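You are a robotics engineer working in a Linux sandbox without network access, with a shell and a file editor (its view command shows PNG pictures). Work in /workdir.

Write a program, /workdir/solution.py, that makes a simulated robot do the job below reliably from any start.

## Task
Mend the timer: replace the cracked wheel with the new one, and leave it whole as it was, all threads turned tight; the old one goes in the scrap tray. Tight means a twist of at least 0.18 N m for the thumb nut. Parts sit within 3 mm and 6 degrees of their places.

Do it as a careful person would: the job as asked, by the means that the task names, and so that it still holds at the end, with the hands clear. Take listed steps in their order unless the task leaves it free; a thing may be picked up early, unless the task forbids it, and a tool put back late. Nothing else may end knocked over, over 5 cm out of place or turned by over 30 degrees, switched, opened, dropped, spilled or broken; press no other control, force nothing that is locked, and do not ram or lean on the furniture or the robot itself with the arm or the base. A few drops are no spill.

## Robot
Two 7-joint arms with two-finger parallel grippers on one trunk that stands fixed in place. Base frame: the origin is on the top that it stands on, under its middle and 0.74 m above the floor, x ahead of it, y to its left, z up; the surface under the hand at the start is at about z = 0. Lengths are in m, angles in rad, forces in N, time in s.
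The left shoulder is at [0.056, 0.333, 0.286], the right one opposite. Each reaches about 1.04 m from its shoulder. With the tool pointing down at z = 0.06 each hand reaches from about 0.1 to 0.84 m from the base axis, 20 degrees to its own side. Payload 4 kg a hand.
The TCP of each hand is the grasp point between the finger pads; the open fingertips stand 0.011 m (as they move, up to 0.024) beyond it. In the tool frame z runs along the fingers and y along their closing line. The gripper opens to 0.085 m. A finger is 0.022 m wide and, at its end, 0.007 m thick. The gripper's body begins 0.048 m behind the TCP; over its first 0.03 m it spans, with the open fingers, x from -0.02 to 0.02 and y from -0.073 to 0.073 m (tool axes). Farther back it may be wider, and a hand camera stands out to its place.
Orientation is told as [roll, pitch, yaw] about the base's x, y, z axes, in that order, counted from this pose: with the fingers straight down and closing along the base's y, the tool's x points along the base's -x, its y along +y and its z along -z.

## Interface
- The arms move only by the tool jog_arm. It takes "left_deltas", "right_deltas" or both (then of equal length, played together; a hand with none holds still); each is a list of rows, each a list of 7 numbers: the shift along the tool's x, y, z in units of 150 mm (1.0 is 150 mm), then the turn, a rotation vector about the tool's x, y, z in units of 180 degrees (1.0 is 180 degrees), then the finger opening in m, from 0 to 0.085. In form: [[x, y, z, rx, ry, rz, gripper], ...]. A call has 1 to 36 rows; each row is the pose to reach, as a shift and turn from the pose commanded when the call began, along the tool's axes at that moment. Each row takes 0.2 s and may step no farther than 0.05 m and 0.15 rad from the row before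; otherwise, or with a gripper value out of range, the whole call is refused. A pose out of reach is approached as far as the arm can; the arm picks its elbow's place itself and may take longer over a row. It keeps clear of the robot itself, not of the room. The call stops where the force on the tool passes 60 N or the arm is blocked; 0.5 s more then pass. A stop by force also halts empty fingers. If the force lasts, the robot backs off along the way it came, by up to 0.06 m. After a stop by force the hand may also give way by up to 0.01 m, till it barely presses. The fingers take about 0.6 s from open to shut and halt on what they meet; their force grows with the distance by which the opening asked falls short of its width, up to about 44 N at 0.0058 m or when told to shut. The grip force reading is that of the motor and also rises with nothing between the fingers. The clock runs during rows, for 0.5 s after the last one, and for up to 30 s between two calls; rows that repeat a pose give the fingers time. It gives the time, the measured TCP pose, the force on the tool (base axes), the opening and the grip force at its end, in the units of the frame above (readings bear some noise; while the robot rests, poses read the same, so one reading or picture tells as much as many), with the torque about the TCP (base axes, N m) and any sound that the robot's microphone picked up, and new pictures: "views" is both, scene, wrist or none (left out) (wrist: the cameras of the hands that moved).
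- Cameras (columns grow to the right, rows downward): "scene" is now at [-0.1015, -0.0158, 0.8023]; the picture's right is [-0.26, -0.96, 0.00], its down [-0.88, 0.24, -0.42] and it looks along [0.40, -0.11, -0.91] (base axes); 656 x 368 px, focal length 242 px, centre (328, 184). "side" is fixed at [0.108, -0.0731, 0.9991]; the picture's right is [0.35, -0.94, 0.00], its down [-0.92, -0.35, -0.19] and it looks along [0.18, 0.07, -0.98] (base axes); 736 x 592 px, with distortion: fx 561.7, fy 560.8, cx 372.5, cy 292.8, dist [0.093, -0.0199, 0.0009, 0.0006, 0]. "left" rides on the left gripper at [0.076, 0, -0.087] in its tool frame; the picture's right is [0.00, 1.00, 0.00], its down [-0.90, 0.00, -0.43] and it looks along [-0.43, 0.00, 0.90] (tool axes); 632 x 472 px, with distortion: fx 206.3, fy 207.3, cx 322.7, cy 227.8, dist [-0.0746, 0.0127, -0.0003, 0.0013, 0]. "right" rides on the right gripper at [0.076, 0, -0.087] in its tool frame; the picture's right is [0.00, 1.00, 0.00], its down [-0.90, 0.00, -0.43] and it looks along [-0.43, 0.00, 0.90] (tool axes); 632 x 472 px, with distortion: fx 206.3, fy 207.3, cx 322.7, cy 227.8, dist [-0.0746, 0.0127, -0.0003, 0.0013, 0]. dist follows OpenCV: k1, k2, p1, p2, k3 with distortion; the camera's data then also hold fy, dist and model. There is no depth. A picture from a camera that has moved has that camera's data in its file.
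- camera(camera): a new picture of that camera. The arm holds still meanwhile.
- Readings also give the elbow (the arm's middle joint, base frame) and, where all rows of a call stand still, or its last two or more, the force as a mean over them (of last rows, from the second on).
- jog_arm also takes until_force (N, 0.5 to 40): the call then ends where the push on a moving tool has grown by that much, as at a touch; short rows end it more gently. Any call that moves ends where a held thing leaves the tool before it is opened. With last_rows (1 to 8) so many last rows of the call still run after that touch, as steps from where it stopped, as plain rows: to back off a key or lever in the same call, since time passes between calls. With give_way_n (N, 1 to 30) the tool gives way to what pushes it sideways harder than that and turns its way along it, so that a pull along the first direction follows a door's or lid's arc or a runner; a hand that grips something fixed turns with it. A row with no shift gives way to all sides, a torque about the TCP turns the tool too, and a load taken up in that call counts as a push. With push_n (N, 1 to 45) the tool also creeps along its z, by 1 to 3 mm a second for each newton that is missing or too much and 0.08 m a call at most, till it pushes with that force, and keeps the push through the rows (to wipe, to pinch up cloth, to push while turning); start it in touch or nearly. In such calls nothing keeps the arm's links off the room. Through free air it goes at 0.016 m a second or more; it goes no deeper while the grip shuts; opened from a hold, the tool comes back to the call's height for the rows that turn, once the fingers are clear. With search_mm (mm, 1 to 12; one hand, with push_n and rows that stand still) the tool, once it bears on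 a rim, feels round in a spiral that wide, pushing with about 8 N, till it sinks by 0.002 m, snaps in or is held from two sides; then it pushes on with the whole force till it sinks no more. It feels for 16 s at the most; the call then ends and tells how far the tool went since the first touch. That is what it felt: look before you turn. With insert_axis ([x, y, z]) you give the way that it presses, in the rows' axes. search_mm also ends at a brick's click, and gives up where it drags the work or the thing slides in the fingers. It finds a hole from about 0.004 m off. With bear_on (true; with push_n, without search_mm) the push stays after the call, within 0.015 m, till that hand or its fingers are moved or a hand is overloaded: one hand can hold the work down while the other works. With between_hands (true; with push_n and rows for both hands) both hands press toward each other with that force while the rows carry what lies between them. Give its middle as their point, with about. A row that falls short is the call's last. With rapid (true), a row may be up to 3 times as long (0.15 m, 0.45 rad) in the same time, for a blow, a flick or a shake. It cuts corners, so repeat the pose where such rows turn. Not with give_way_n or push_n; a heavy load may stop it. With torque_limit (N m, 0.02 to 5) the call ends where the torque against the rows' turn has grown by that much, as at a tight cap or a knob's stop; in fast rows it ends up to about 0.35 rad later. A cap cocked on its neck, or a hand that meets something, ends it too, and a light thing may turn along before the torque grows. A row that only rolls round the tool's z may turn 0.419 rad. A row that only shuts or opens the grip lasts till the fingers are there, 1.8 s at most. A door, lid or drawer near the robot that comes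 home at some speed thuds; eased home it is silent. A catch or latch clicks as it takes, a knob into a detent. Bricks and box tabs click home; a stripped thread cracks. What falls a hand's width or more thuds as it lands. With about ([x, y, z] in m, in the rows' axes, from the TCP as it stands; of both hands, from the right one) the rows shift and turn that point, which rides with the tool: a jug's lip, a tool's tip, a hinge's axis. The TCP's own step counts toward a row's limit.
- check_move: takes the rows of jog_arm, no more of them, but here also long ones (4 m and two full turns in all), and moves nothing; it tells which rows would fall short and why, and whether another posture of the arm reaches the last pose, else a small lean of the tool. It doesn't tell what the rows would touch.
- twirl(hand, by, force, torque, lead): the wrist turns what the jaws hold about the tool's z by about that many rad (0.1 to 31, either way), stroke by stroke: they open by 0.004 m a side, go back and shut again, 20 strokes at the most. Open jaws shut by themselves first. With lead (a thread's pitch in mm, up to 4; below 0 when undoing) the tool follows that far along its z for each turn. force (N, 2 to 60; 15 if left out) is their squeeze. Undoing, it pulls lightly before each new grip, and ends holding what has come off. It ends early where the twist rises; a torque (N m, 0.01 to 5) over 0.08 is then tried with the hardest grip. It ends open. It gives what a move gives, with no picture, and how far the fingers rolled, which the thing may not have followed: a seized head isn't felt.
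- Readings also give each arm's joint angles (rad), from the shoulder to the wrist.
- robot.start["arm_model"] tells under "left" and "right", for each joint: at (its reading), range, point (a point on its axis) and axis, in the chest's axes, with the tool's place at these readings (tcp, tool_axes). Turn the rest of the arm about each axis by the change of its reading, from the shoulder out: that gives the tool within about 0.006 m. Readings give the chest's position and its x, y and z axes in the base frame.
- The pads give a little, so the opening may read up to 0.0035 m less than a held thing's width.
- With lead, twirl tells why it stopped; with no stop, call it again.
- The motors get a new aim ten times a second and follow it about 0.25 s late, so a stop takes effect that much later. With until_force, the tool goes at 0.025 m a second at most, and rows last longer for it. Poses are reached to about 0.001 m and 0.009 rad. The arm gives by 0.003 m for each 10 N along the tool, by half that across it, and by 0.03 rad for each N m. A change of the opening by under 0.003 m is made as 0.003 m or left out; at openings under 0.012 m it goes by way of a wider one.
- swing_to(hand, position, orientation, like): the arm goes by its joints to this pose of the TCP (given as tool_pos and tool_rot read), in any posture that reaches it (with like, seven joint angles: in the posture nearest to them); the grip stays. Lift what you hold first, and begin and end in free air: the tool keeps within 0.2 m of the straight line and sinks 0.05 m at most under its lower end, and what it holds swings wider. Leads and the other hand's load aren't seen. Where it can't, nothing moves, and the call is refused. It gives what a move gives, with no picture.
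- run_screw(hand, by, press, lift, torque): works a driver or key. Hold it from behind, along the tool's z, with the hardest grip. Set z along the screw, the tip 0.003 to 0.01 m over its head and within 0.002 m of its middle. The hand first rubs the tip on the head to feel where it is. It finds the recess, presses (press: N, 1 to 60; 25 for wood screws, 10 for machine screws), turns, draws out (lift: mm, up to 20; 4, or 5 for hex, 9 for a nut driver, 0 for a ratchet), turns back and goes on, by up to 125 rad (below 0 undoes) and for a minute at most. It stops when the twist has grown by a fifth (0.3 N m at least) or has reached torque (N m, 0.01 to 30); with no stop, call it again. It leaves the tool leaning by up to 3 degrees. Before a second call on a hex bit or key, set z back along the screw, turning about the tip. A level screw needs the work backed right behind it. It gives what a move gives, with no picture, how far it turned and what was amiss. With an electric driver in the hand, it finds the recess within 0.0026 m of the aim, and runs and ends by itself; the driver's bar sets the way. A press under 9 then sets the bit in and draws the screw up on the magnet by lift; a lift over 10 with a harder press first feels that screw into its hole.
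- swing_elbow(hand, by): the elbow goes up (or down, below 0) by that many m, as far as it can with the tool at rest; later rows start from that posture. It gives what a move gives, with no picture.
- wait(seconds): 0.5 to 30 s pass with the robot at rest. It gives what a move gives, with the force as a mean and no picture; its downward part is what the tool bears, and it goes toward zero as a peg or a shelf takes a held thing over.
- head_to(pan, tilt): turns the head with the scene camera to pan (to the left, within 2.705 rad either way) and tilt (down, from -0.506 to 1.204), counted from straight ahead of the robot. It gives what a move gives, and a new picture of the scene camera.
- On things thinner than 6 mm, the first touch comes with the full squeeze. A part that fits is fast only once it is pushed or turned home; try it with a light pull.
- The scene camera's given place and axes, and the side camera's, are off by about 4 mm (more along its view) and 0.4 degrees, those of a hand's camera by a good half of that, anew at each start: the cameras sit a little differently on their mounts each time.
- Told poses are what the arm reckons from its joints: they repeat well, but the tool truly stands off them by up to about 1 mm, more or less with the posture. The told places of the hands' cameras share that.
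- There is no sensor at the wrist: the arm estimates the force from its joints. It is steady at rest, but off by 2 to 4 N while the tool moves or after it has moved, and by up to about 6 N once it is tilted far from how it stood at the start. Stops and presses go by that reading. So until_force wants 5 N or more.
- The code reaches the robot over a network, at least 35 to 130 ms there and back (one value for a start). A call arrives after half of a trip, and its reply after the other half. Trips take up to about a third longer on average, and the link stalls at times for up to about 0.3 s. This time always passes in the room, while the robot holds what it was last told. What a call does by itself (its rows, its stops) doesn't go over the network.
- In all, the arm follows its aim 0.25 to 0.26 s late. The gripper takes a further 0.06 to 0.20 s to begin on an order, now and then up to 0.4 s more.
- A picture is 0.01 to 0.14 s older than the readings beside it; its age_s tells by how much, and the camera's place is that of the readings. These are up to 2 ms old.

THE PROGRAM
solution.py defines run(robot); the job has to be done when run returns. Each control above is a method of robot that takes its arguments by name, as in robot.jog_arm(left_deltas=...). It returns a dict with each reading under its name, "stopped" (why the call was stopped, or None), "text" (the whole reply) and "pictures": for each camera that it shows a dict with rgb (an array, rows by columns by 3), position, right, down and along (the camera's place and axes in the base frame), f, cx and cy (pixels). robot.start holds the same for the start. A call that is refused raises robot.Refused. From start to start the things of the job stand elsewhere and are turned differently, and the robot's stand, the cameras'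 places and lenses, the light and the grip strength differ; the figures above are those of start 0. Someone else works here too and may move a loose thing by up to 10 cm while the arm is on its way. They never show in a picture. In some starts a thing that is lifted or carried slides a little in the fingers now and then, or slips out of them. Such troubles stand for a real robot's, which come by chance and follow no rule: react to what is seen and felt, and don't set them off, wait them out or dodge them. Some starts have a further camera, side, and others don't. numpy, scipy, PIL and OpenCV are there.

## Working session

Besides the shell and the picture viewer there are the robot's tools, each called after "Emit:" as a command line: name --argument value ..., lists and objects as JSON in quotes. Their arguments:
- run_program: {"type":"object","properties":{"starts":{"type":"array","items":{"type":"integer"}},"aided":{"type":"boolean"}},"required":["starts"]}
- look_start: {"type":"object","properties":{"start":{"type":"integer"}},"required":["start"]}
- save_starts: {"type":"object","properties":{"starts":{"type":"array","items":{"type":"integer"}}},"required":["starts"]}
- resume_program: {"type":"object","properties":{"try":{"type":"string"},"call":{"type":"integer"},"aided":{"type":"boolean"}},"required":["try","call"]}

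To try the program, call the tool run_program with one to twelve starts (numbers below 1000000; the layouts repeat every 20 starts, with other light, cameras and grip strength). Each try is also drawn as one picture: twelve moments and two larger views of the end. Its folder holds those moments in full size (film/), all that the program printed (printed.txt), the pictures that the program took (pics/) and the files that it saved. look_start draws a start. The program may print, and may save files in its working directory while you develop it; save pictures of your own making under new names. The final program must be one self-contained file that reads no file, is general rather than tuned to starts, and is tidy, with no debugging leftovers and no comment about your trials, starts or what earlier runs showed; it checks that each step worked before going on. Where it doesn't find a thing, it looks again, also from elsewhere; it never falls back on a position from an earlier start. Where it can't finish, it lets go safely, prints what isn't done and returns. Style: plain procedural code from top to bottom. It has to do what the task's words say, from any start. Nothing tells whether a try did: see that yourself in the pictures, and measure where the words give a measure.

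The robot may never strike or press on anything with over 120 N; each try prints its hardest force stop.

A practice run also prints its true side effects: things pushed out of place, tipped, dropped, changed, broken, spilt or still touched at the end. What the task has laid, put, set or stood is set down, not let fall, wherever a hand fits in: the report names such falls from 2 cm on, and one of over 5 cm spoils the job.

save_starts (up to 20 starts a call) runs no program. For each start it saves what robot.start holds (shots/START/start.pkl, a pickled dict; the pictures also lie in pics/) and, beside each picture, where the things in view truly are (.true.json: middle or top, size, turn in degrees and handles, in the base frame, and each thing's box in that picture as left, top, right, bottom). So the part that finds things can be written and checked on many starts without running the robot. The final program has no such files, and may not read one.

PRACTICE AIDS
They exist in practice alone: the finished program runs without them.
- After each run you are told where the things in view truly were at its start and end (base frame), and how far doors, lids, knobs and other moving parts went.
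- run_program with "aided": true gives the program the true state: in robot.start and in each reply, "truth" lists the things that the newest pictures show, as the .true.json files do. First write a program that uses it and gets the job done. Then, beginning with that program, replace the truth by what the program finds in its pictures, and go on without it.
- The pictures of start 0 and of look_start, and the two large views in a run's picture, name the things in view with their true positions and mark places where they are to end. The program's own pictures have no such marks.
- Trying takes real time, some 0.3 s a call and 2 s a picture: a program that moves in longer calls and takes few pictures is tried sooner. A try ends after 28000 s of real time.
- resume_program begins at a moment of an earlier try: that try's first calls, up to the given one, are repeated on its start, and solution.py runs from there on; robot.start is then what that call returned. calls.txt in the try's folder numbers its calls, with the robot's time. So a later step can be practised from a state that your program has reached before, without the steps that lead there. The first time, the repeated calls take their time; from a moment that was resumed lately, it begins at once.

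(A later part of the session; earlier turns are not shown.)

```bash
cd /workdir; ls; ls dev runs v; cat dev/lib0.py; cat dev/e10.py; cat dev/mont.py; cat dev/lg
```

```text
dev
pics
runs
shots
solution.py
start0
v
dev:
clear.py
e1.py
e10.py
e2.py
e3.py
e4.py
e5.py
e6.py
e7.py
e8.py
e9.py
kin.py
lg
lib0.py
mont.py

runs:
002_start0
003_start0
004_start8
005_start0
006_start0
007_start0
008_start0
009_start0
010_start0
011_start1
011_start11
011_start12
011_start13
011_start15
011_start16
011_start18
011_start2
011_start3
011_start5
011_start6
011_start7

v:
a.png
b.png
c.png
scene_all.png
side_all.png
import numpy as np, cv2, pickle
from scipy.spatial.transform import Rotation as Rot
R0=np.diag([-1.,1.,-1.])
S={}
def upd(r):
    S['r']=r
    return r
def rot(rpy): return Rot.from_euler('xyz',rpy).as_matrix()@R0
def pose(h):
    r=S['r']; return np.array(r[h+'_tool_pos'],float), rot(r[h+'_tool_rot'])
def init(robot):
    S['robot']=robot; upd(robot.start)
    for h in('left','right'):
        S[h]=pose(h); S[h+'g']=min(0.085,robot.start[h+'_width'])
def move(h,p=None,R=None,g=None,step=0.03,astep=0.14,hold=0,**kw):
    p0,Rc=S[h]
    p=p0 if p is None else np.array(p,float); R=Rc if R is None else R
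    g=S[h+'g'] if g is None else g
    d=Rc.T@(p-p0); rv=Rot.from_matrix(Rc.T@R).as_rotvec()
    n=int(max(1,np.ceil(np.linalg.norm(d)/step),np.ceil(np.linalg.norm(rv)/astep)))
    if n+hold>36:
        move(h,p0+(p-p0)/2,Rc@Rot.from_rotvec(rv/2).as_matrix(),g,step,astep,**kw)
        return move(h,p,R,g,step,astep,hold,**kw)
    rows=[list(d*min(i,n)/n/0.15)+list(rv*min(i,n)/n/np.pi)+[g] for i in range(1,n+1+hold)]
    r=upd(S['robot'].jog_arm(**{h+'_deltas':[[float(x) for x in a] for a in rows]},**kw))
    S[h]=(p,R); S[h+'g']=g
    if r['stopped']: S[h]=(pose(h)[0],R)
    show(h,'move',p)
    return r
def show(h,tag,p=None):
    r=S['r']
    log(tag,h,'t',r['t'],'aim',None if p is None else np.round(p,4),'pos',r[h+'_tool_pos'],'rot',r[h+'_tool_rot'],'F',r[h+'_contact_force'],'M',r[h+'_moment'],'w',r[h+'_width'],'gf',r[h+'_finger_force'],'stop',(r['stopped'] or '')[:90],[l for l in r['text'].split('\n') if not l.startswith(('t:','left','chest','head','right','stopped'))])
def pic(c):
    r=S['robot'].camera(camera=c)
    return r['pictures'][c]
def truth(r,name):
    return [t for t in r['truth'] if t['name']==name]

def log(*a):
    with open('log.txt','a') as f: print(*a,file=f)
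def Rz(a): return Rot.from_euler('z',a,degrees=True).as_matrix()
def Ry(a): return Rot.from_euler('y',a,degrees=True).as_matrix()
def tr(names=('thumb nut','winding knob','timer bridge'),cam='right'):
    r=S['robot'].camera(camera=cam); out={}
    for t in r['truth']:
        if t['name'] in names: log('    TRUE',t['name'],t['centre'],t['yaw'],t['tilt'])
        out.setdefault(t['name'],[]).append(t)
    return out
def act(h,name,**kw):
    r=upd(getattr(S['robot'],name)(**kw)); S[h]=(pose(h)[0],S[h][1]); show(h,name); return r
def rows(h,wps,**kw):
    p0,Rc=S[h]; out=[]
    for p,R,g in wps:
        out.append([float(x) for x in list(Rc.T@(np.array(p)-p0)/0.15)+list(Rot.from_matrix(Rc.T@R).as_rotvec()/np.pi)+[g]])
    r=upd(S['robot'].jog_arm(**{h+'_deltas':out},**kw))
    S[h]=(np.array(wps[-1][0],float),wps[-1][1]); S[h+'g']=wps[-1][2]
    if r['stopped']: S[h]=pose(h)
    show(h,'rows'); return r
def roll(h,ang,dz=0,g=None,step=0.4,hold=0,pre=0,**kw):
    # ang: base yaw (rad)
    p0,Rc=S[h]; n=int(np.ceil(abs(ang)/step)); g=S[h+'g'] if g is None else g
    out=[[0,0,0,0,0,0,g]]*pre+[[0,0,float(-dz*min(i,n)/n/0.15),0,0,float(-ang*min(i,n)/n/np.pi),g] for i in range(1,n+1+hold)]
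    r=upd(S['robot'].jog_arm(**{h+'_deltas':out},**kw))
    S[h]=(p0+[0,0,dz],Rz(np.degrees(ang))@Rc); S[h+'g']=g
    if r['stopped']: S[h]=pose(h)
    show(h,'roll'); return r
def shot(tag,cam='right'):
    r=S['robot'].camera(camera=cam); p=dict(r['pictures'][cam]); p['tool']=pose('right'); p['truth']=r['truth']; p['tag']=tag; S['db'].append(p)
def chk(tag,wps):
    p0,Rc=S['right']; out=[]
    for p,R in wps:
        out.append([float(x) for x in list(Rc.T@(np.array(p)-p0)/0.15)+list(Rot.from_matrix(Rc.T@R).as_rotvec()/np.pi)+[0.036]])
    try:
        r=S['robot'].check_move(right_deltas=out); log(tag,{k:v for k,v in r.items() if k not in('truth','pictures','text')},'|',r['text'])
    except S['robot'].Refused as e: log(tag,'refused',e)
def run(robot):
    init(robot); S['db']=[]
    h='right'
    c=np.array(truth(robot.start,'winding knob')[0]['centre'])*[1,1,0]
    w=np.array(truth(robot.start,'new wheel')[0]['centre'])*[1,1,0]
    move('left',S['left'][0]*[1,1,0]+[-0.04,0,0.35]); move('left',[0.35,0.62,0.33])
    move(h,S[h][0]*[1,1,0]+[-0.04,0,0.35]); move(h,[0.42,-0.42,0.35])
    r=upd(robot.head_to(pan=0,tilt=1.15)); log(r['text']); shot('scene','scene')
    move(h,c+[0.06,-0.1,0.33]); shot('high')
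    move(h,c+[0.04,0,0.2],hold=1); shot('mid')
    for tag,d,yw in (('A',[0.03,0,0.12],0),('D',[0,0,0.12],55),('E',[0,0.08,0.1],0),('F',[0,-0.08,0.1],-45),('B',[0,-0.03,0.13],-90),('C',[-0.03,0,0.12],-179)):
        move(h,c+d,Rz(yw)@R0,hold=1); shot(tag)
    move(h,c+[0,-0.08,0.12],Rz(-80)@R0)
    chk('stroke+',[(c+[0,-0.08,0.081],Rz(-80+a)@R0) for a in range(0,171,10)])
    chk('stroke-',[(c+[0,-0.08,0.081],Rz(-80-a)@R0) for a in range(0,171,10)])
    move(h,(w+c)/2+[0,0,0.15]); move(h,w+[0,0,0.15]); shot('W0')
    chk('wheel+',[(w+[0,0,0.024],Rz(-80+a)@R0) for a in range(0,171,10)])
    chk('wheel-',[(w+[0,0,0.024],Rz(-80-a)@R0) for a in range(0,171,10)])
    move(h,w+[0,0,0.075],hold=1,g=0.07); shot('W1')
    move(h,w+[0,0,0.15])
    move(h,[0.3,-0.2,0.16],Rz(0)@R0,hold=1); shot('T')
    pickle.dump(S['db'],open('db.pkl','wb'))
import cv2,sys,numpy as np
def mont(out,files,cols=3,sc=1.0,rot=False,crop=None):
    ims=[]
    for f in files:
        a=cv2.imread(f)
        if crop: a=a[crop[1]:crop[3],crop[0]:crop[2]]
        if rot: a=a[::-1,::-1].copy()
        a=cv2.resize(a,None,fx=sc,fy=sc,interpolation=cv2.INTER_CUBIC if sc>1 else cv2.INTER_AREA)
        cv2.putText(a,f.split('/')[-1][:-4],(3,14),0,0.5,(255,255,0),1)
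        ims.append(a)
    H=max(a.shape[0] for a in ims);W=max(a.shape[1] for a in ims)
    ims=[cv2.copyMakeBorder(a,0,H-a.shape[0],0,W-a.shape[1],0) for a in ims]
    while len(ims)%cols: ims.append(ims[0]*0)
    cv2.imwrite(out,np.vstack([np.hstack(ims[i:i+cols]) for i in range(0,len(ims),cols)]))
if __name__=='__main__':
    import argparse
    p=argparse.ArgumentParser();p.add_argument('out');p.add_argument('files',nargs='+');p.add_argument('-c',type=int,default=3);p.add_argument('-s',type=float,default=1);p.add_argument('-r',action='store_true');p.add_argument('-k',default=None)
    a=p.parse_args(); mont(a.out,a.files,a.c,a.s,a.r,[int(x) for x in a.k.split(',')] if a.k else None)
#!/bin/bash
cut -c1-300 | sed 's/aim \[[^]]*\] //;s/aim None //;s/stop  \[\]//;s/stopped in row //;s/the force on the tool changed by as much as was asked; the/touch/;s/ right t / /;s/ rot \[[^]]*\]//'
```

```bash
cd /workdir; cat shots/0/pics/000_scene.true.json | head -c 6000; echo; for s in 1 2 3 5 6 7 11 12 13 15 16 18; do echo == $s; grep -i -A3 "check" runs/011_start$s/log.txt | head -c 1500; done
```

```text
{"time_s": 0.0, "things": [{"name": "timer bridge", "centre": [0.24, 0.1, 0.05], "size": [0.19, 0.04, 0.008], "yaw": -90.0, "tilt": 0, "foot_top_z": [0.046, 0.054], "box": [238, 183, 297, 208]}, {"name": "ratchet gear", "centre": [0.24, 0.145, 0.037], "size": [0.036, 0.036, 0.014], "yaw": -90.0, "tilt": 0, "foot_top_z": [0.03, 0.044]}, {"name": "new wheel", "centre": [0.372, -0.067, 0.007], "size": [0.052, 0.052, 0.014], "yaw": 174.0, "tilt": 0, "foot_top_z": [0.0, 0.014], "box": [302, 151, 315, 164]}, {"name": "timer gear", "centre": [0.24, 0.053, 0.037], "size": [0.04, 0.04, 0.014], "yaw": -90.0, "tilt": 0, "foot_top_z": [0.03, 0.044]}, {"name": "thumb nut", "centre": [0.24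, 0.18, 0.061], "size": [0.026, 0.025, 0.014], "yaw": -90.0, "tilt": 0, "foot_top_z": [0.054, 0.068], "box": [238, 195, 247, 204]}, {"name": "thumb nut", "centre": [0.24, 0.02, 0.061], "size": [0.026, 0.025, 0.014], "yaw": -90.0, "tilt": 0, "foot_top_z": [0.054, 0.068], "box": [287, 184, 295, 192]}, {"name": "winding knob", "centre": [0.24, 0.1, 0.066], "size": [0.036, 0.035, 0.022], "yaw": -90.0, "tilt": 0, "foot_top_z": [0.055, 0.077], "box": [261, 187, 273, 200]}, {"name": "cracked wheel", "centre": [0.24, 0.1, 0.037], "size": [0.052, 0.052, 0.014], "yaw": -90.0, "tilt": 0, "foot_top_z": [0.03, 0.044], "box": [263, 199, 276, 204]}, {"name": "meter scrap", "top": [0.27, -0.23, 0.004], "size": [0.124, 0.104], "yaw": -90.0}, {"name": "leaflet", "centre": [0.586, 0.009, 0.133], "size": [0.42, 0.193, 0.265], "yaw": -87.0, "tilt": 0, "foot_top_z": [0.0, 0.265], "box": [194, 40, 335, 151]}, {"name": "scrap tray", "centre": [0.27, -0.23, 0.015], "size": [0.13, 0.11, 0.03], "yaw": -90.0, "tilt": 0, "foot_top_z": [0.0, 0.03], "box": [337, 152, 380, 188]}, {"name": "token timer chassis", "centre": [0.24, 0.1, 0.034], "size": [0.2, 0.13, 0.067], "yaw": -90.0, "tilt": 0, "foot_top_z": [0.0, 0.067], "box": [239, 175, 302, 224]}]}
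== 1
== 2
== 3
== 5
== 6
== 7
== 11
== 12
== 13
== 15
== 16
== 18
```

```bash
cd /workdir; for s in 1 2 3 5 6 7 11 12 13 15 16 18; do echo == $s; grep -E "^(stroke|wheel)" runs/011_start$s/log.txt | cut -c1-330; done
```

```text
== 1
stroke+ {'stopped': None, 'every row is in reach': ''} | every row is in reach
stroke- {'stopped': None, 'every row is in reach': ''} | every row is in reach
wheel+ {'stopped': None, 'every row is in reach': ''} | every row is in reach
wheel- {'stopped': None, 'every row is in reach': ''} | every row is in reach
== 2
stroke+ {'stopped': None, 'every row is in reach': ''} | every row is in reach
stroke- {'stopped': None, 'every row is in reach': ''} | every row is in reach
wheel+ {'stopped': None, 'every row is in reach': ''} | every row is in reach
wheel- {'stopped': None, 'every row is in reach': ''} | every row is in reach
== 3
stroke+ {'stopped': None, 'every row is in reach': ''} | every row is in reach
stroke- {'stopped': None, 'every row is in reach': ''} | every row is in reach
wheel+ {'stopped': None, 'every row is in reach': ''} | every row is in reach
wheel- {'stopped': None, 'every row is in reach': ''} | every row is in reach
== 5
stroke+ {'stopped': None, 'every row is in reach': ''} | every row is in reach
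stroke- {'stopped': None, 'every row is in reach': ''} | every row is in reach
wheel+ {'stopped': None, 'every row is in reach': ''} | every row is in reach
wheel- {'stopped': None, 'every row is in reach': ''} | every row is in reach
== 6
stroke+ {'stopped': None, 'every row is in reach': ''} | every row is in reach
stroke- {'stopped': None, 'every row is in reach': ''} | every row is in reach
wheel+ {'stopped': None, 'every row is in reach': ''} | every row is in reach
wheel- {'stopped': None, 'every row is in reach': ''} | every row is in reach
== 7
stroke+ {'stopped': None, 'every row is in reach': ''} | every row is in reach
stroke- {'stopped': None, 'every row is in reach': ''} | every row is in reach
wheel+ {'stopped': None, 'every row is in reach': ''} | every row is in reach
wheel- {'stopped': None, 'every row is in reach': ''} | every row is in reach
== 11
stroke+ {'stopped': None, 'every row is in reach': ''} | every row is in reach
stroke- {'stopped': None, 'every row is in reach': ''} | every row is in reach
wheel+ {'stopped': None, 'every row is in reach': ''} | every row is in reach
wheel- {'stopped': None, 'every row is in reach': ''} | every row is in reach
== 12
stroke+ {'stopped': None, 'every row is in reach': ''} | every row is in reach
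stroke- {'stopped': None, 'every row is in reach': ''} | every row is in reach
wheel+ {'stopped': None, 'every row is in reach': ''} | every row is in reach
wheel- {'stopped': None, 'every row is in reach': ''} | every row is in reach
== 13
stroke+ {'stopped': None, 'every row is in reach': ''} | every row is in reach
stroke- {'stopped': None, 'every row is in reach': ''} | every row is in reach
wheel+ {'stopped': None, 'every row is in reach': ''} | every row is in reach
wheel- {'stopped': None, 'every row is in reach': ''} | every row is in reach
== 15
stroke+ {'stopped': None, 'every row is in reach': ''} | every row is in reach
stroke- {'stopped': None, 'every row is in reach': ''} | every row is in reach
wheel+ {'stopped': None, 'every row is in reach': ''} | every row is in reach
wheel- {'stopped': None, 'every row is in reach': ''} | every row is in reach
== 16
stroke+ {'stopped': None, 'every row is in reach': ''} | every row is in reach
stroke- {'stopped': None, 'every row is in reach': ''} | every row is in reach
wheel+ {'stopped': None, 'every row is in reach': ''} | every row is in reach
wheel- {'stopped': None, 'every row is in reach': ''} | every row is in reach
== 18
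stroke+ {'stopped': None, 'every row is in reach': ''} | every row is in reach
stroke- {'stopped': None, 'every row is in reach': ''} | every row is in reach
wheel+ {'stopped': None, 'every row is in reach': ''} | every row is in reach
wheel- {'stopped': None, 'every row is in reach': ''} | every row is in reach
```

```bash
cd /workdir; python -c "
import json
for s in range(20):
    th={}
    import glob
    for f in glob.glob(f'shots/{s}/pics/*.true.json'):
        for t in json.load(open(f))['things']:
            th.setdefault(t['name'],t)
    g=lambda n:(th[n].get('centre') ,th[n]['yaw']) if n in th else None
    print(s,g('winding knob'),g('new wheel'),g('scrap tray'),g('leaflet'),[k for k in th if k not in ('timer bridge','ratchet gear','new wheel','timer gear','thumb nut','winding knob','cracked wheel','meter scrap','leaflet','scrap tray','token timer chassis')])
"; ls runs/011_start5 runs/011_start5/pics
```

```text
0 ([0.24, 0.1, 0.066], -90.0) ([0.372, -0.067, 0.007], 174.0) ([0.27, -0.23, 0.015], -90.0) ([0.586, 0.009, 0.133], -87.0) []
1 ([0.29, 0.1, 0.066], -90.0) ([0.274, -0.071, 0.007], 118.0) ([0.32, -0.23, 0.015], -90.0) ([0.521, 0.179, 0.133], -84.0) ['porch mug']
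2 ([0.29, 0.1, 0.066], -90.0) ([0.275, -0.1, 0.007], -89.0) ([0.32, -0.23, 0.015], -90.0) ([0.552, 0.04, 0.133], -102.0) ['porch mug']
3 ([0.29, 0.1, 0.066], -90.0) ([0.202, -0.06, 0.007], 115.0) ([0.32, -0.23, 0.015], -90.0) ([0.558, 0.199, 0.133], -80.0) []
4 ([0.29, 0.15, 0.066], -90.0) ([0.214, -0.055, 0.007], 167.0) ([0.383, -0.088, 0.015], 96.0) ([0.64, 0.035, 0.133], -89.0) ['repairs book']
5 ([0.24, 0.05, 0.066], -90.0) ([0.111, -0.076, 0.007], 106.0) ([0.324, -0.177, 0.015], -155.0) ([0.558, 0.026, 0.133], -83.0) ['porch mug', 'repairs book']
6 ([0.24, 0.1, 0.066], -90.0) ([0.121, 0.054, 0.007], 138.0) ([0.185, -0.172, 0.015], -8.0) ([0.472, 0.018, 0.133], -84.0) ['repairs book']
7 ([0.29, 0.1, 0.066], -90.0) ([0.409, 0.114, 0.007], -4.0) ([0.214, -0.12, 0.015], 162.0) ([0.623, 0.073, 0.133], -87.0) ['repairs book']
8 ([0.29, 0.1, 0.066], -90.0) ([0.158, -0.143, 0.007], 127.0) ([0.349, -0.134, 0.015], 164.0) ([0.514, 0.17, 0.133], -96.0) []
9 ([0.29, 0.15, 0.066], -90.0) ([0.197, -0.118, 0.007], -20.0) ([0.32, -0.18, 0.015], -90.0) ([0.534, 0.153, 0.133], -97.0) []
10 ([0.29, 0.1, 0.066], -90.0) ([0.43, 0.087, 0.007], 86.0) ([0.306, -0.198, 0.015], -131.0) ([0.635, 0.236, 0.133], -94.0) ['repairs book', 'porch mug']
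11 ([0.29, 0.15, 0.066], -90.0) ([0.28, -0.012, 0.007], -61.0) ([0.32, -0.18, 0.015], -90.0) ([0.551, 0.211, 0.133], -102.0) ['repairs book']
12 ([0.24, 0.05, 0.066], -90.0) ([0.376, 0.038, 0.007], 94.0) ([0.177, -0.137, 0.015], 179.0) ([0.525, 0.078, 0.133], -89.0) []
13 ([0.24, 0.15, 0.066], -90.0) ([0.275, -0.056, 0.007], 73.0) ([0.27, -0.18, 0.015], -90.0) ([0.51, 0.068, 0.133], -99.0) ['repairs book', 'porch mug']
14 ([0.29, 0.1, 0.066], -90.0) ([0.327, -0.085, 0.007], 128.0) ([0.32, -0.23, 0.015], -90.0) ([0.533, 0.027, 0.133], -91.0) []
15 ([0.19, 0.2, 0.066], -90.0) ([0.251, 0.011, 0.007], 48.0) ([0.22, -0.13, 0.015], -90.0) ([0.463, 0.081, 0.133], -92.0) ['repairs book']
16 ([0.19, 0.1, 0.066], -90.0) ([0.257, -0.088, 0.007], 93.0) None ([0.447, 0.07, 0.133], -105.0) ['porch mug', 'repairs book']
17 ([0.29, 0.1, 0.066], -90.0) ([0.356, -0.103, 0.007], 35.0) ([0.32, -0.23, 0.015], -90.0) ([0.608, 0.028, 0.133], -74.0) []
18 ([0.29, 0.1, 0.066], -90.0) ([0.321, -0.061, 0.007], -123.0) ([0.32, -0.23, 0.015], -90.0) ([0.547, 0.02, 0.133], -98.0) []
19 ([0.29, 0.1, 0.066], -90.0) ([0.206, -0.11, 0.007], -58.0) ([0.32, -0.23, 0.015], -90.0) ([0.58, 0.165, 0.133], -109.0) []
runs/011_start5:
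calls.txt
db.pkl
film
film.png
log.txt
pics
printed.txt
solution.py

runs/011_start5/pics:
000_left.json
000_left.png
000_right.json
000_right.png
000_scene.json
000_scene.png
000_side.json
000_side.png
006_scene.json
006_scene.png
007_scene.json
007_scene.png
009_right.json
009_right.png
012_right.json
012_right.png
014_right.json
014_right.png
016_right.json
016_right.png
019_right.json
019_right.png
021_right.json
021_right.png
023_right.json
023_right.png
026_right.json
026_right.png
033_right.json
033_right.png
037_right.json
037_right.png
041_right.json
041_right.png
```

```bash
cd /workdir; python dev/mont.py v/a.png runs/011_start5/pics/0{07_scene,09_right,12_right,14_right,16_right,19_right,21_right,23_right,26_right,33_right,37_right,41_right}.png -c 3 -s 1
```

```text
(no output)
```

View /workdir/v/a.png

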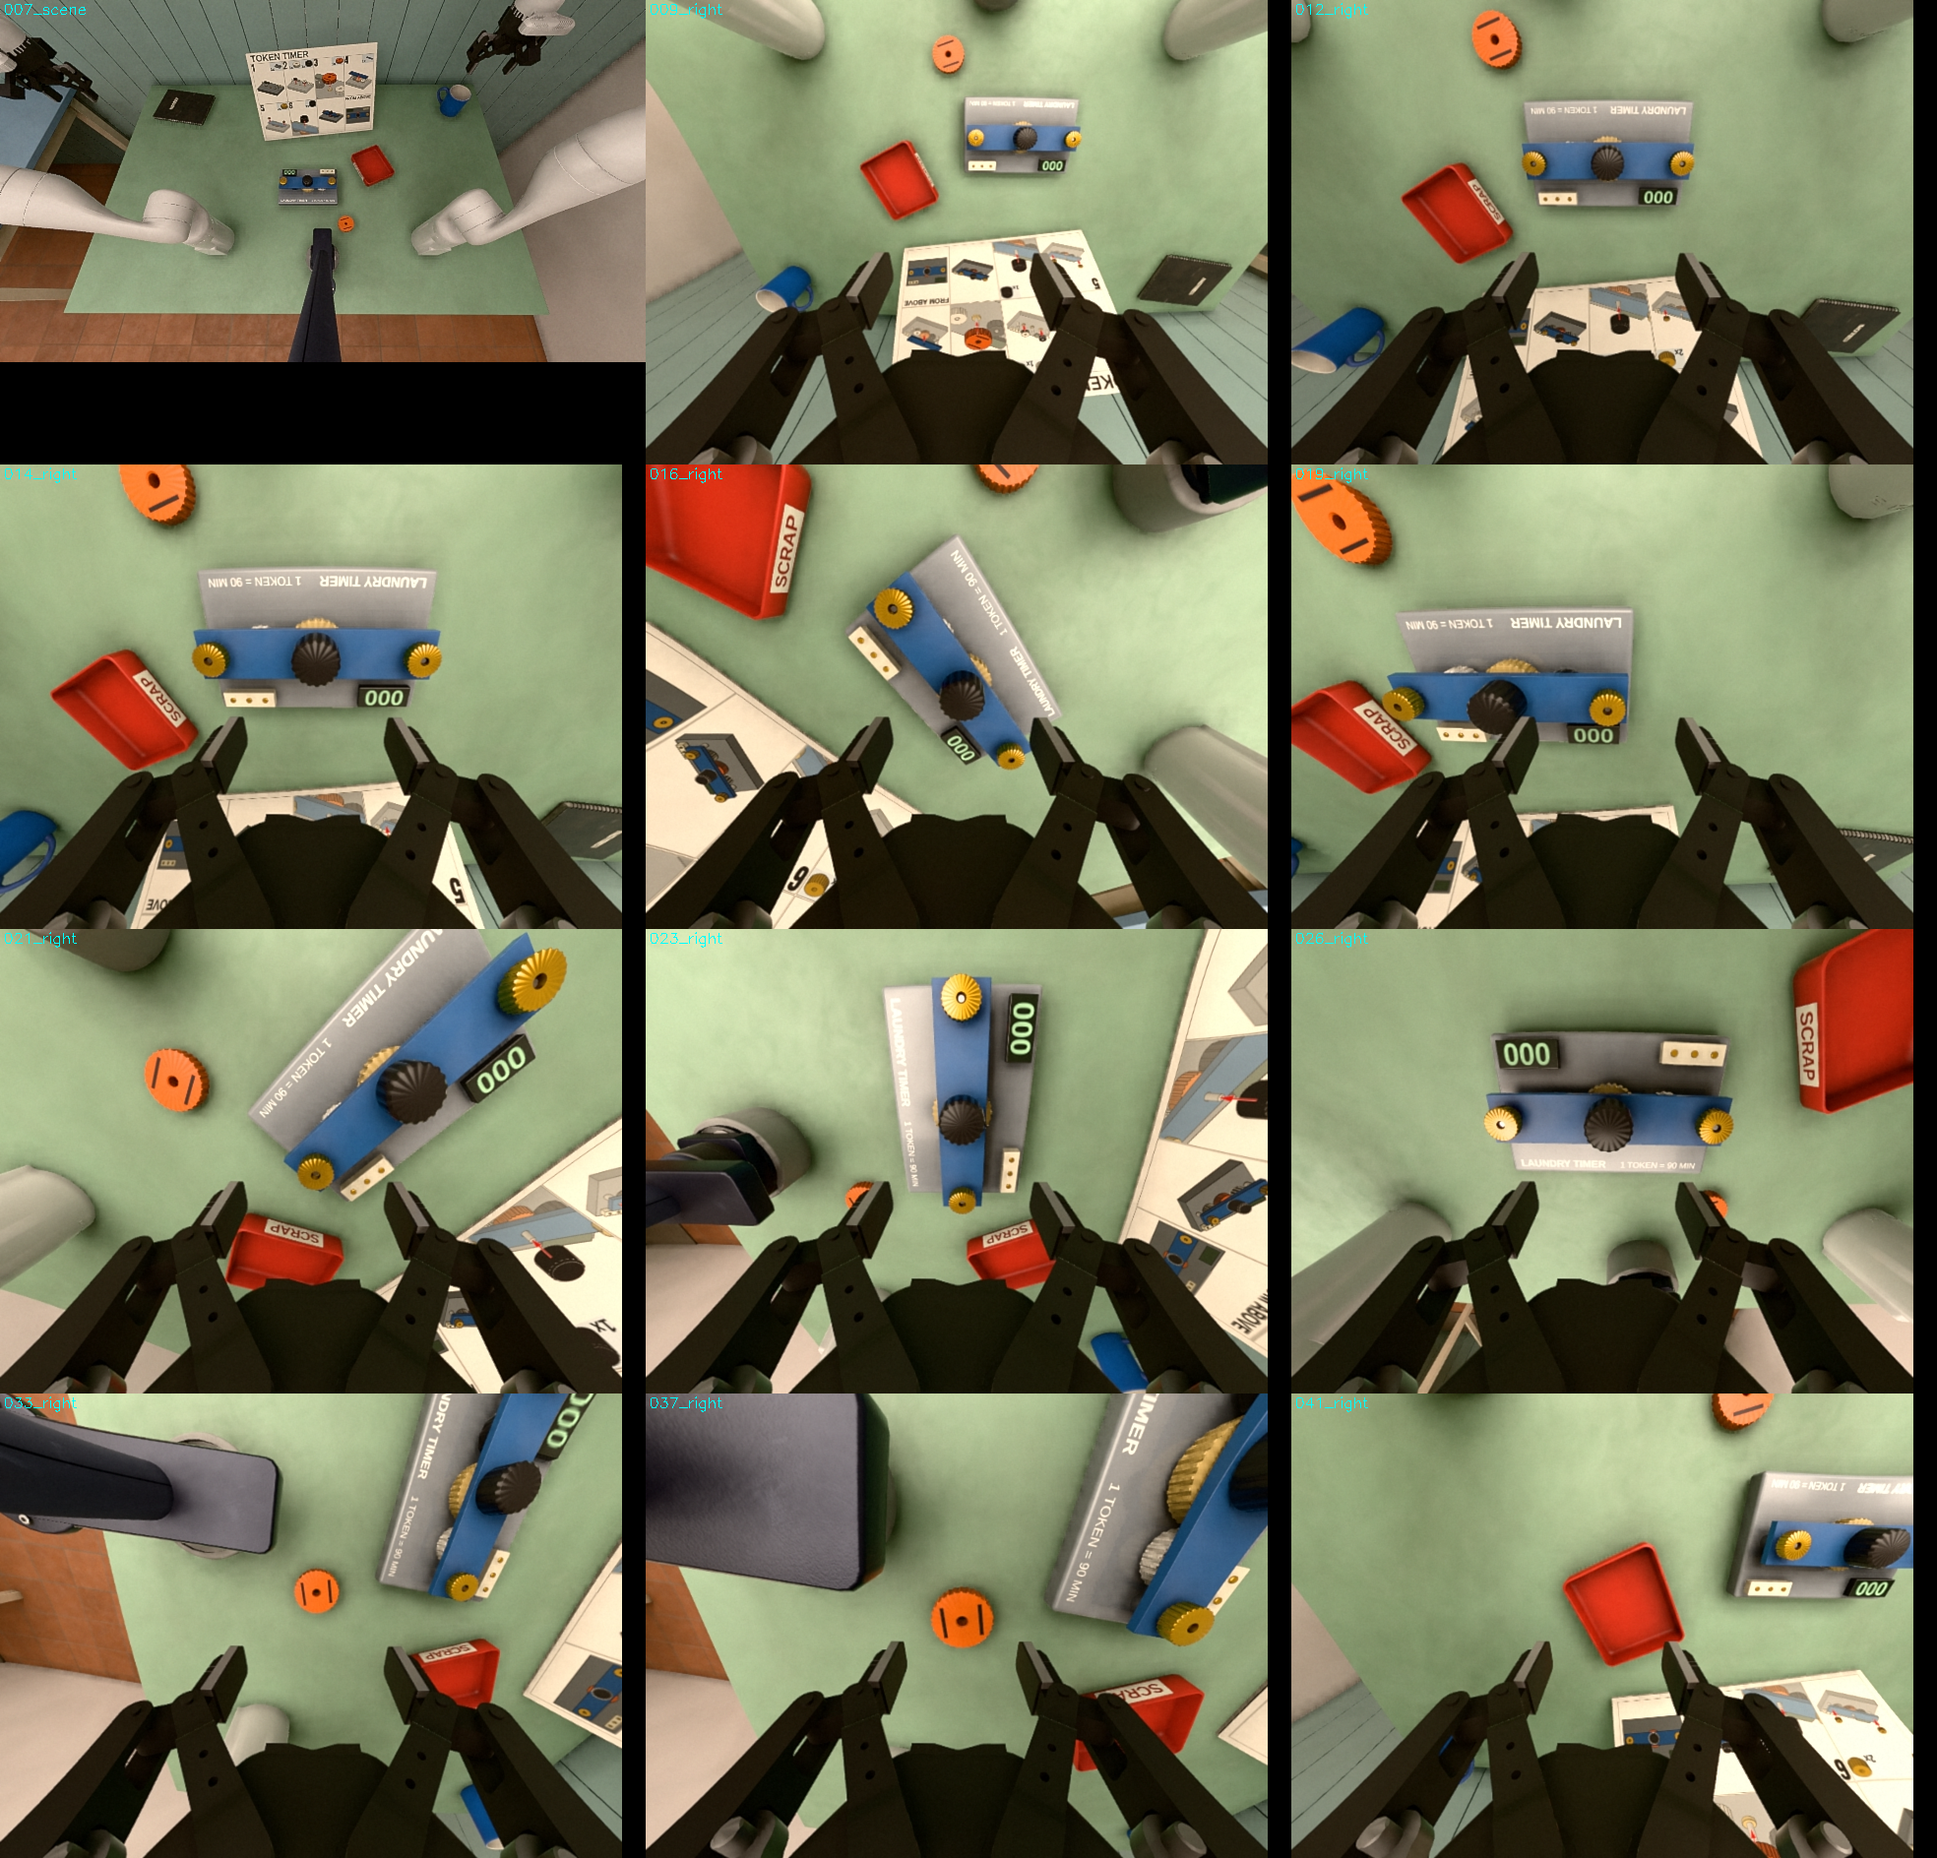

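```bash
cd /workdir; ls runs/006_start0/pics | grep right.png | tr '\n' ' '; cat dev/e5.py | head -80; python -c "
import pickle
d=pickle.load(open('runs/011_start5/db.pkl','rb'))
print({k:(v if k not in('rgb','truth') else None) for k,v in d[3].items()})
print({k:(v if k not in('rgb','truth') else None) for k,v in d[0].items()})
s=pickle.load(open('shots/5/start.pkl','rb'))
print(s.keys())
"
```

```text
127_right.png 129_right.png 168_right.png 175_right.png 177_right.png 184_right.png 186_right.png 188_right.png 190_right.png 192_right.png 194_right.png 196_right.png 198_right.png 200_right.png 203_right.png 205_right.png 208_right.png 211_right.png 213_right.png 215_right.png 217_right.png 220_right.png 224_right.png 226_right.png 228_right.png 230_right.png 232_right.png 234_right.png 236_right.png 238_right.png 241_right.png 244_right.png 247_right.png 249_right.png 251_right.png def unscrew(h,p):
    z=0.081
    move(h,p+[0,0,0.12],g=0.036)
    move(h,p+[0,0,z],step=0.01)
    A=np.radians(240)
    roll(h,np.radians(40))
    for i in range(25):
        roll(h,-A,g=0.036,pre=2)
        move(h,g=0.0)
        roll(h,A,dz=0.001*240/360); z+=0.001*240/360
        if i<8: continue
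        z0=pose(h)[0][2]
        move(h,p+[0,0,z+0.003]); tr(('thumb nut','token timer chassis'))
        if pose(h)[0][2]-z0>0.002: break
        move(h,p+[0,0,z])
    move(h,p+[0,0,0.12]); tr()
def park(h,p,z,g):
    move(h,[p[0],p[1],0.125],R0)
    move(h,[p[0],p[1],z+0.008],step=0.02)
    move(h,[p[0],p[1],z-0.01],step=0.001,until_force=5)
    move(h,g=g)
    move(h,[p[0],p[1],0.06]); tr(())
    move(h,[p[0],p[1],0.125]); tr(ALL)
ALL=('thumb nut','winding knob','timer bridge','cracked wheel','new wheel','token timer chassis','timer gear','ratchet gear')
def run(robot):
    init(robot); h='right'; S['rightg']=0.0; S[h]=(np.array([0.24,0.02,0.12]),Rz(40)@R0)
    c=np.array([0.24,0.0993,0])
    park(h,[0.24,-0.06],0.027,0.04)
    unscrew(h,c+[0,0.08,0])
    park(h,[0.17,-0.06],0.027,0.04)
    Rm=Rz(-90)@R0
    move(h,c+[0,0,0.12],Rm,g=0.065); tr(ALL)
    move(h,c+[0,0,0.0685],step=0.01); tr(())
    move(h,g=0.0); tr(ALL)
    for z in (0.07,0.074,0.08,0.09,0.12):
        move(h,c+[0,0,z],step=0.004); tr(ALL)
    p=np.array([0.38,0.16,0])
    move(h,p+[0,0,0.12]); tr(())
    move(h,p+[0,0,0.03],step=0.02)
    move(h,p+[0,0,0.01],step=0.001,until_force=5); tr(ALL)
    move(h,g=0.06)
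    move(h,p+[0,0,0.06]); tr(ALL)
    move(h,p+[0,0,0.12]); tr(())
    move(h,c+[0,0,0.10],g=0.075); tr(ALL)
    move(h,c+[0,0,0.10],R0); tr(())
    move(h,c+[0,0,0.08],Rz(0)@Ry(-35)@R0); tr(())
    move(h,c+[0,0,0.10],R0)
    move(h,c+[0,0,0.10],Rm)
    move(h,c+[0,0,0.054],step=0.01); tr(())
    move(h,g=0.0); tr(ALL)
    for z in (0.056,0.058,0.062,0.07,0.08,0.12):
        move(h,c+[0,0,z],step=0.004); tr(('cracked wheel','token timer chassis','timer gear','ratchet gear'))
    p=np.array([0.27,-0.23,0])
    move(h,p+[0,0,0.12]); tr(())
    move(h,p+[0,0,0.036],step=0.02)
    move(h,p+[0,0,0.01],step=0.001,until_force=5); tr(ALL)
    move(h,g=0.062)
    move(h,p+[0,0,0.12]); tr(ALL)
    move(h,c+[0,0,0.10],R0,g=0.085); tr(())
    move(h,c+[0,0,0.08],Rz(0)@Ry(-35)@R0); tr(())
    move(h,c+[0,0,0.10],R0)
{'position': array([0.1941, 0.0497, 0.2066]), 'right': array([ 1.2e-03,  1.0e+00, -4.0e-04]), 'down': array([ 9.024e-01, -8.000e-04,  4.311e-01]), 'along': array([ 4.311e-01, -9.000e-04, -9.024e-01]), 'f': 206.3, 'cx': 322.7, 'cy': 227.8, 'fy': 207.3, 'dist': array([-0.0746,  0.0127, -0.0003,  0.0013,  0.    ]), 'model': 'radial', 'age_s': 0.092, 'rgb': None, 'tool': (array([0.2699, 0.0502, 0.1199]), array([[-1.,  0.,  0.],
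       [ 0.,  1.,  0.],
       [ 0.,  0., -1.]])), 'truth': None, 'tag': 'A'}
{'position': array([-0.0999, -0.    ,  0.8017]), 'right': array([ 1.e-04, -1.e+00,  0.e+00]), 'down': array([-9.128e-01, -1.000e-04, -4.084e-01]), 'along': array([ 0.4084,  0.    , -0.9128]), 'f': 250.5, 'cx': 328.0, 'cy': 184.0, 'age_s': 0.081, 'rgb': None, 'tool': (array([ 0.42  , -0.4196,  0.3506]), array([[-9.99998000e-01, -3.99999467e-06,  1.99999467e-03],
       [-4.23516474e-22,  9.99998000e-01,  1.99999867e-03],
       [-1.99999867e-03,  1.99999467e-03, -9.99996000e-01]])), 'truth': None, 'tag': 'scene'}
dict_keys(['stopped', 'text', 't', 'left_tool_pos', 'left_tool_rot', 'left_contact_force', 'left_moment', 'left_width', 'left_finger_force', 'left_joint angles', 'left_elbow', 'right_tool_pos', 'right_tool_rot', 'right_contact_force', 'right_moment', 'right_width', 'right_finger_force', 'right_joint angles', 'right_elbow', 'chest position', 'chest axes', 'head pan, tilt', 'pictures', 'arm_model'])
```

```bash
cd /workdir; python dev/mont.py v/a.png runs/006_start0/pics/{129,184,186,190,203,213,217,220,224,238,247,249}_right.png -c 3 -s 1
```

```text
(no output)
```

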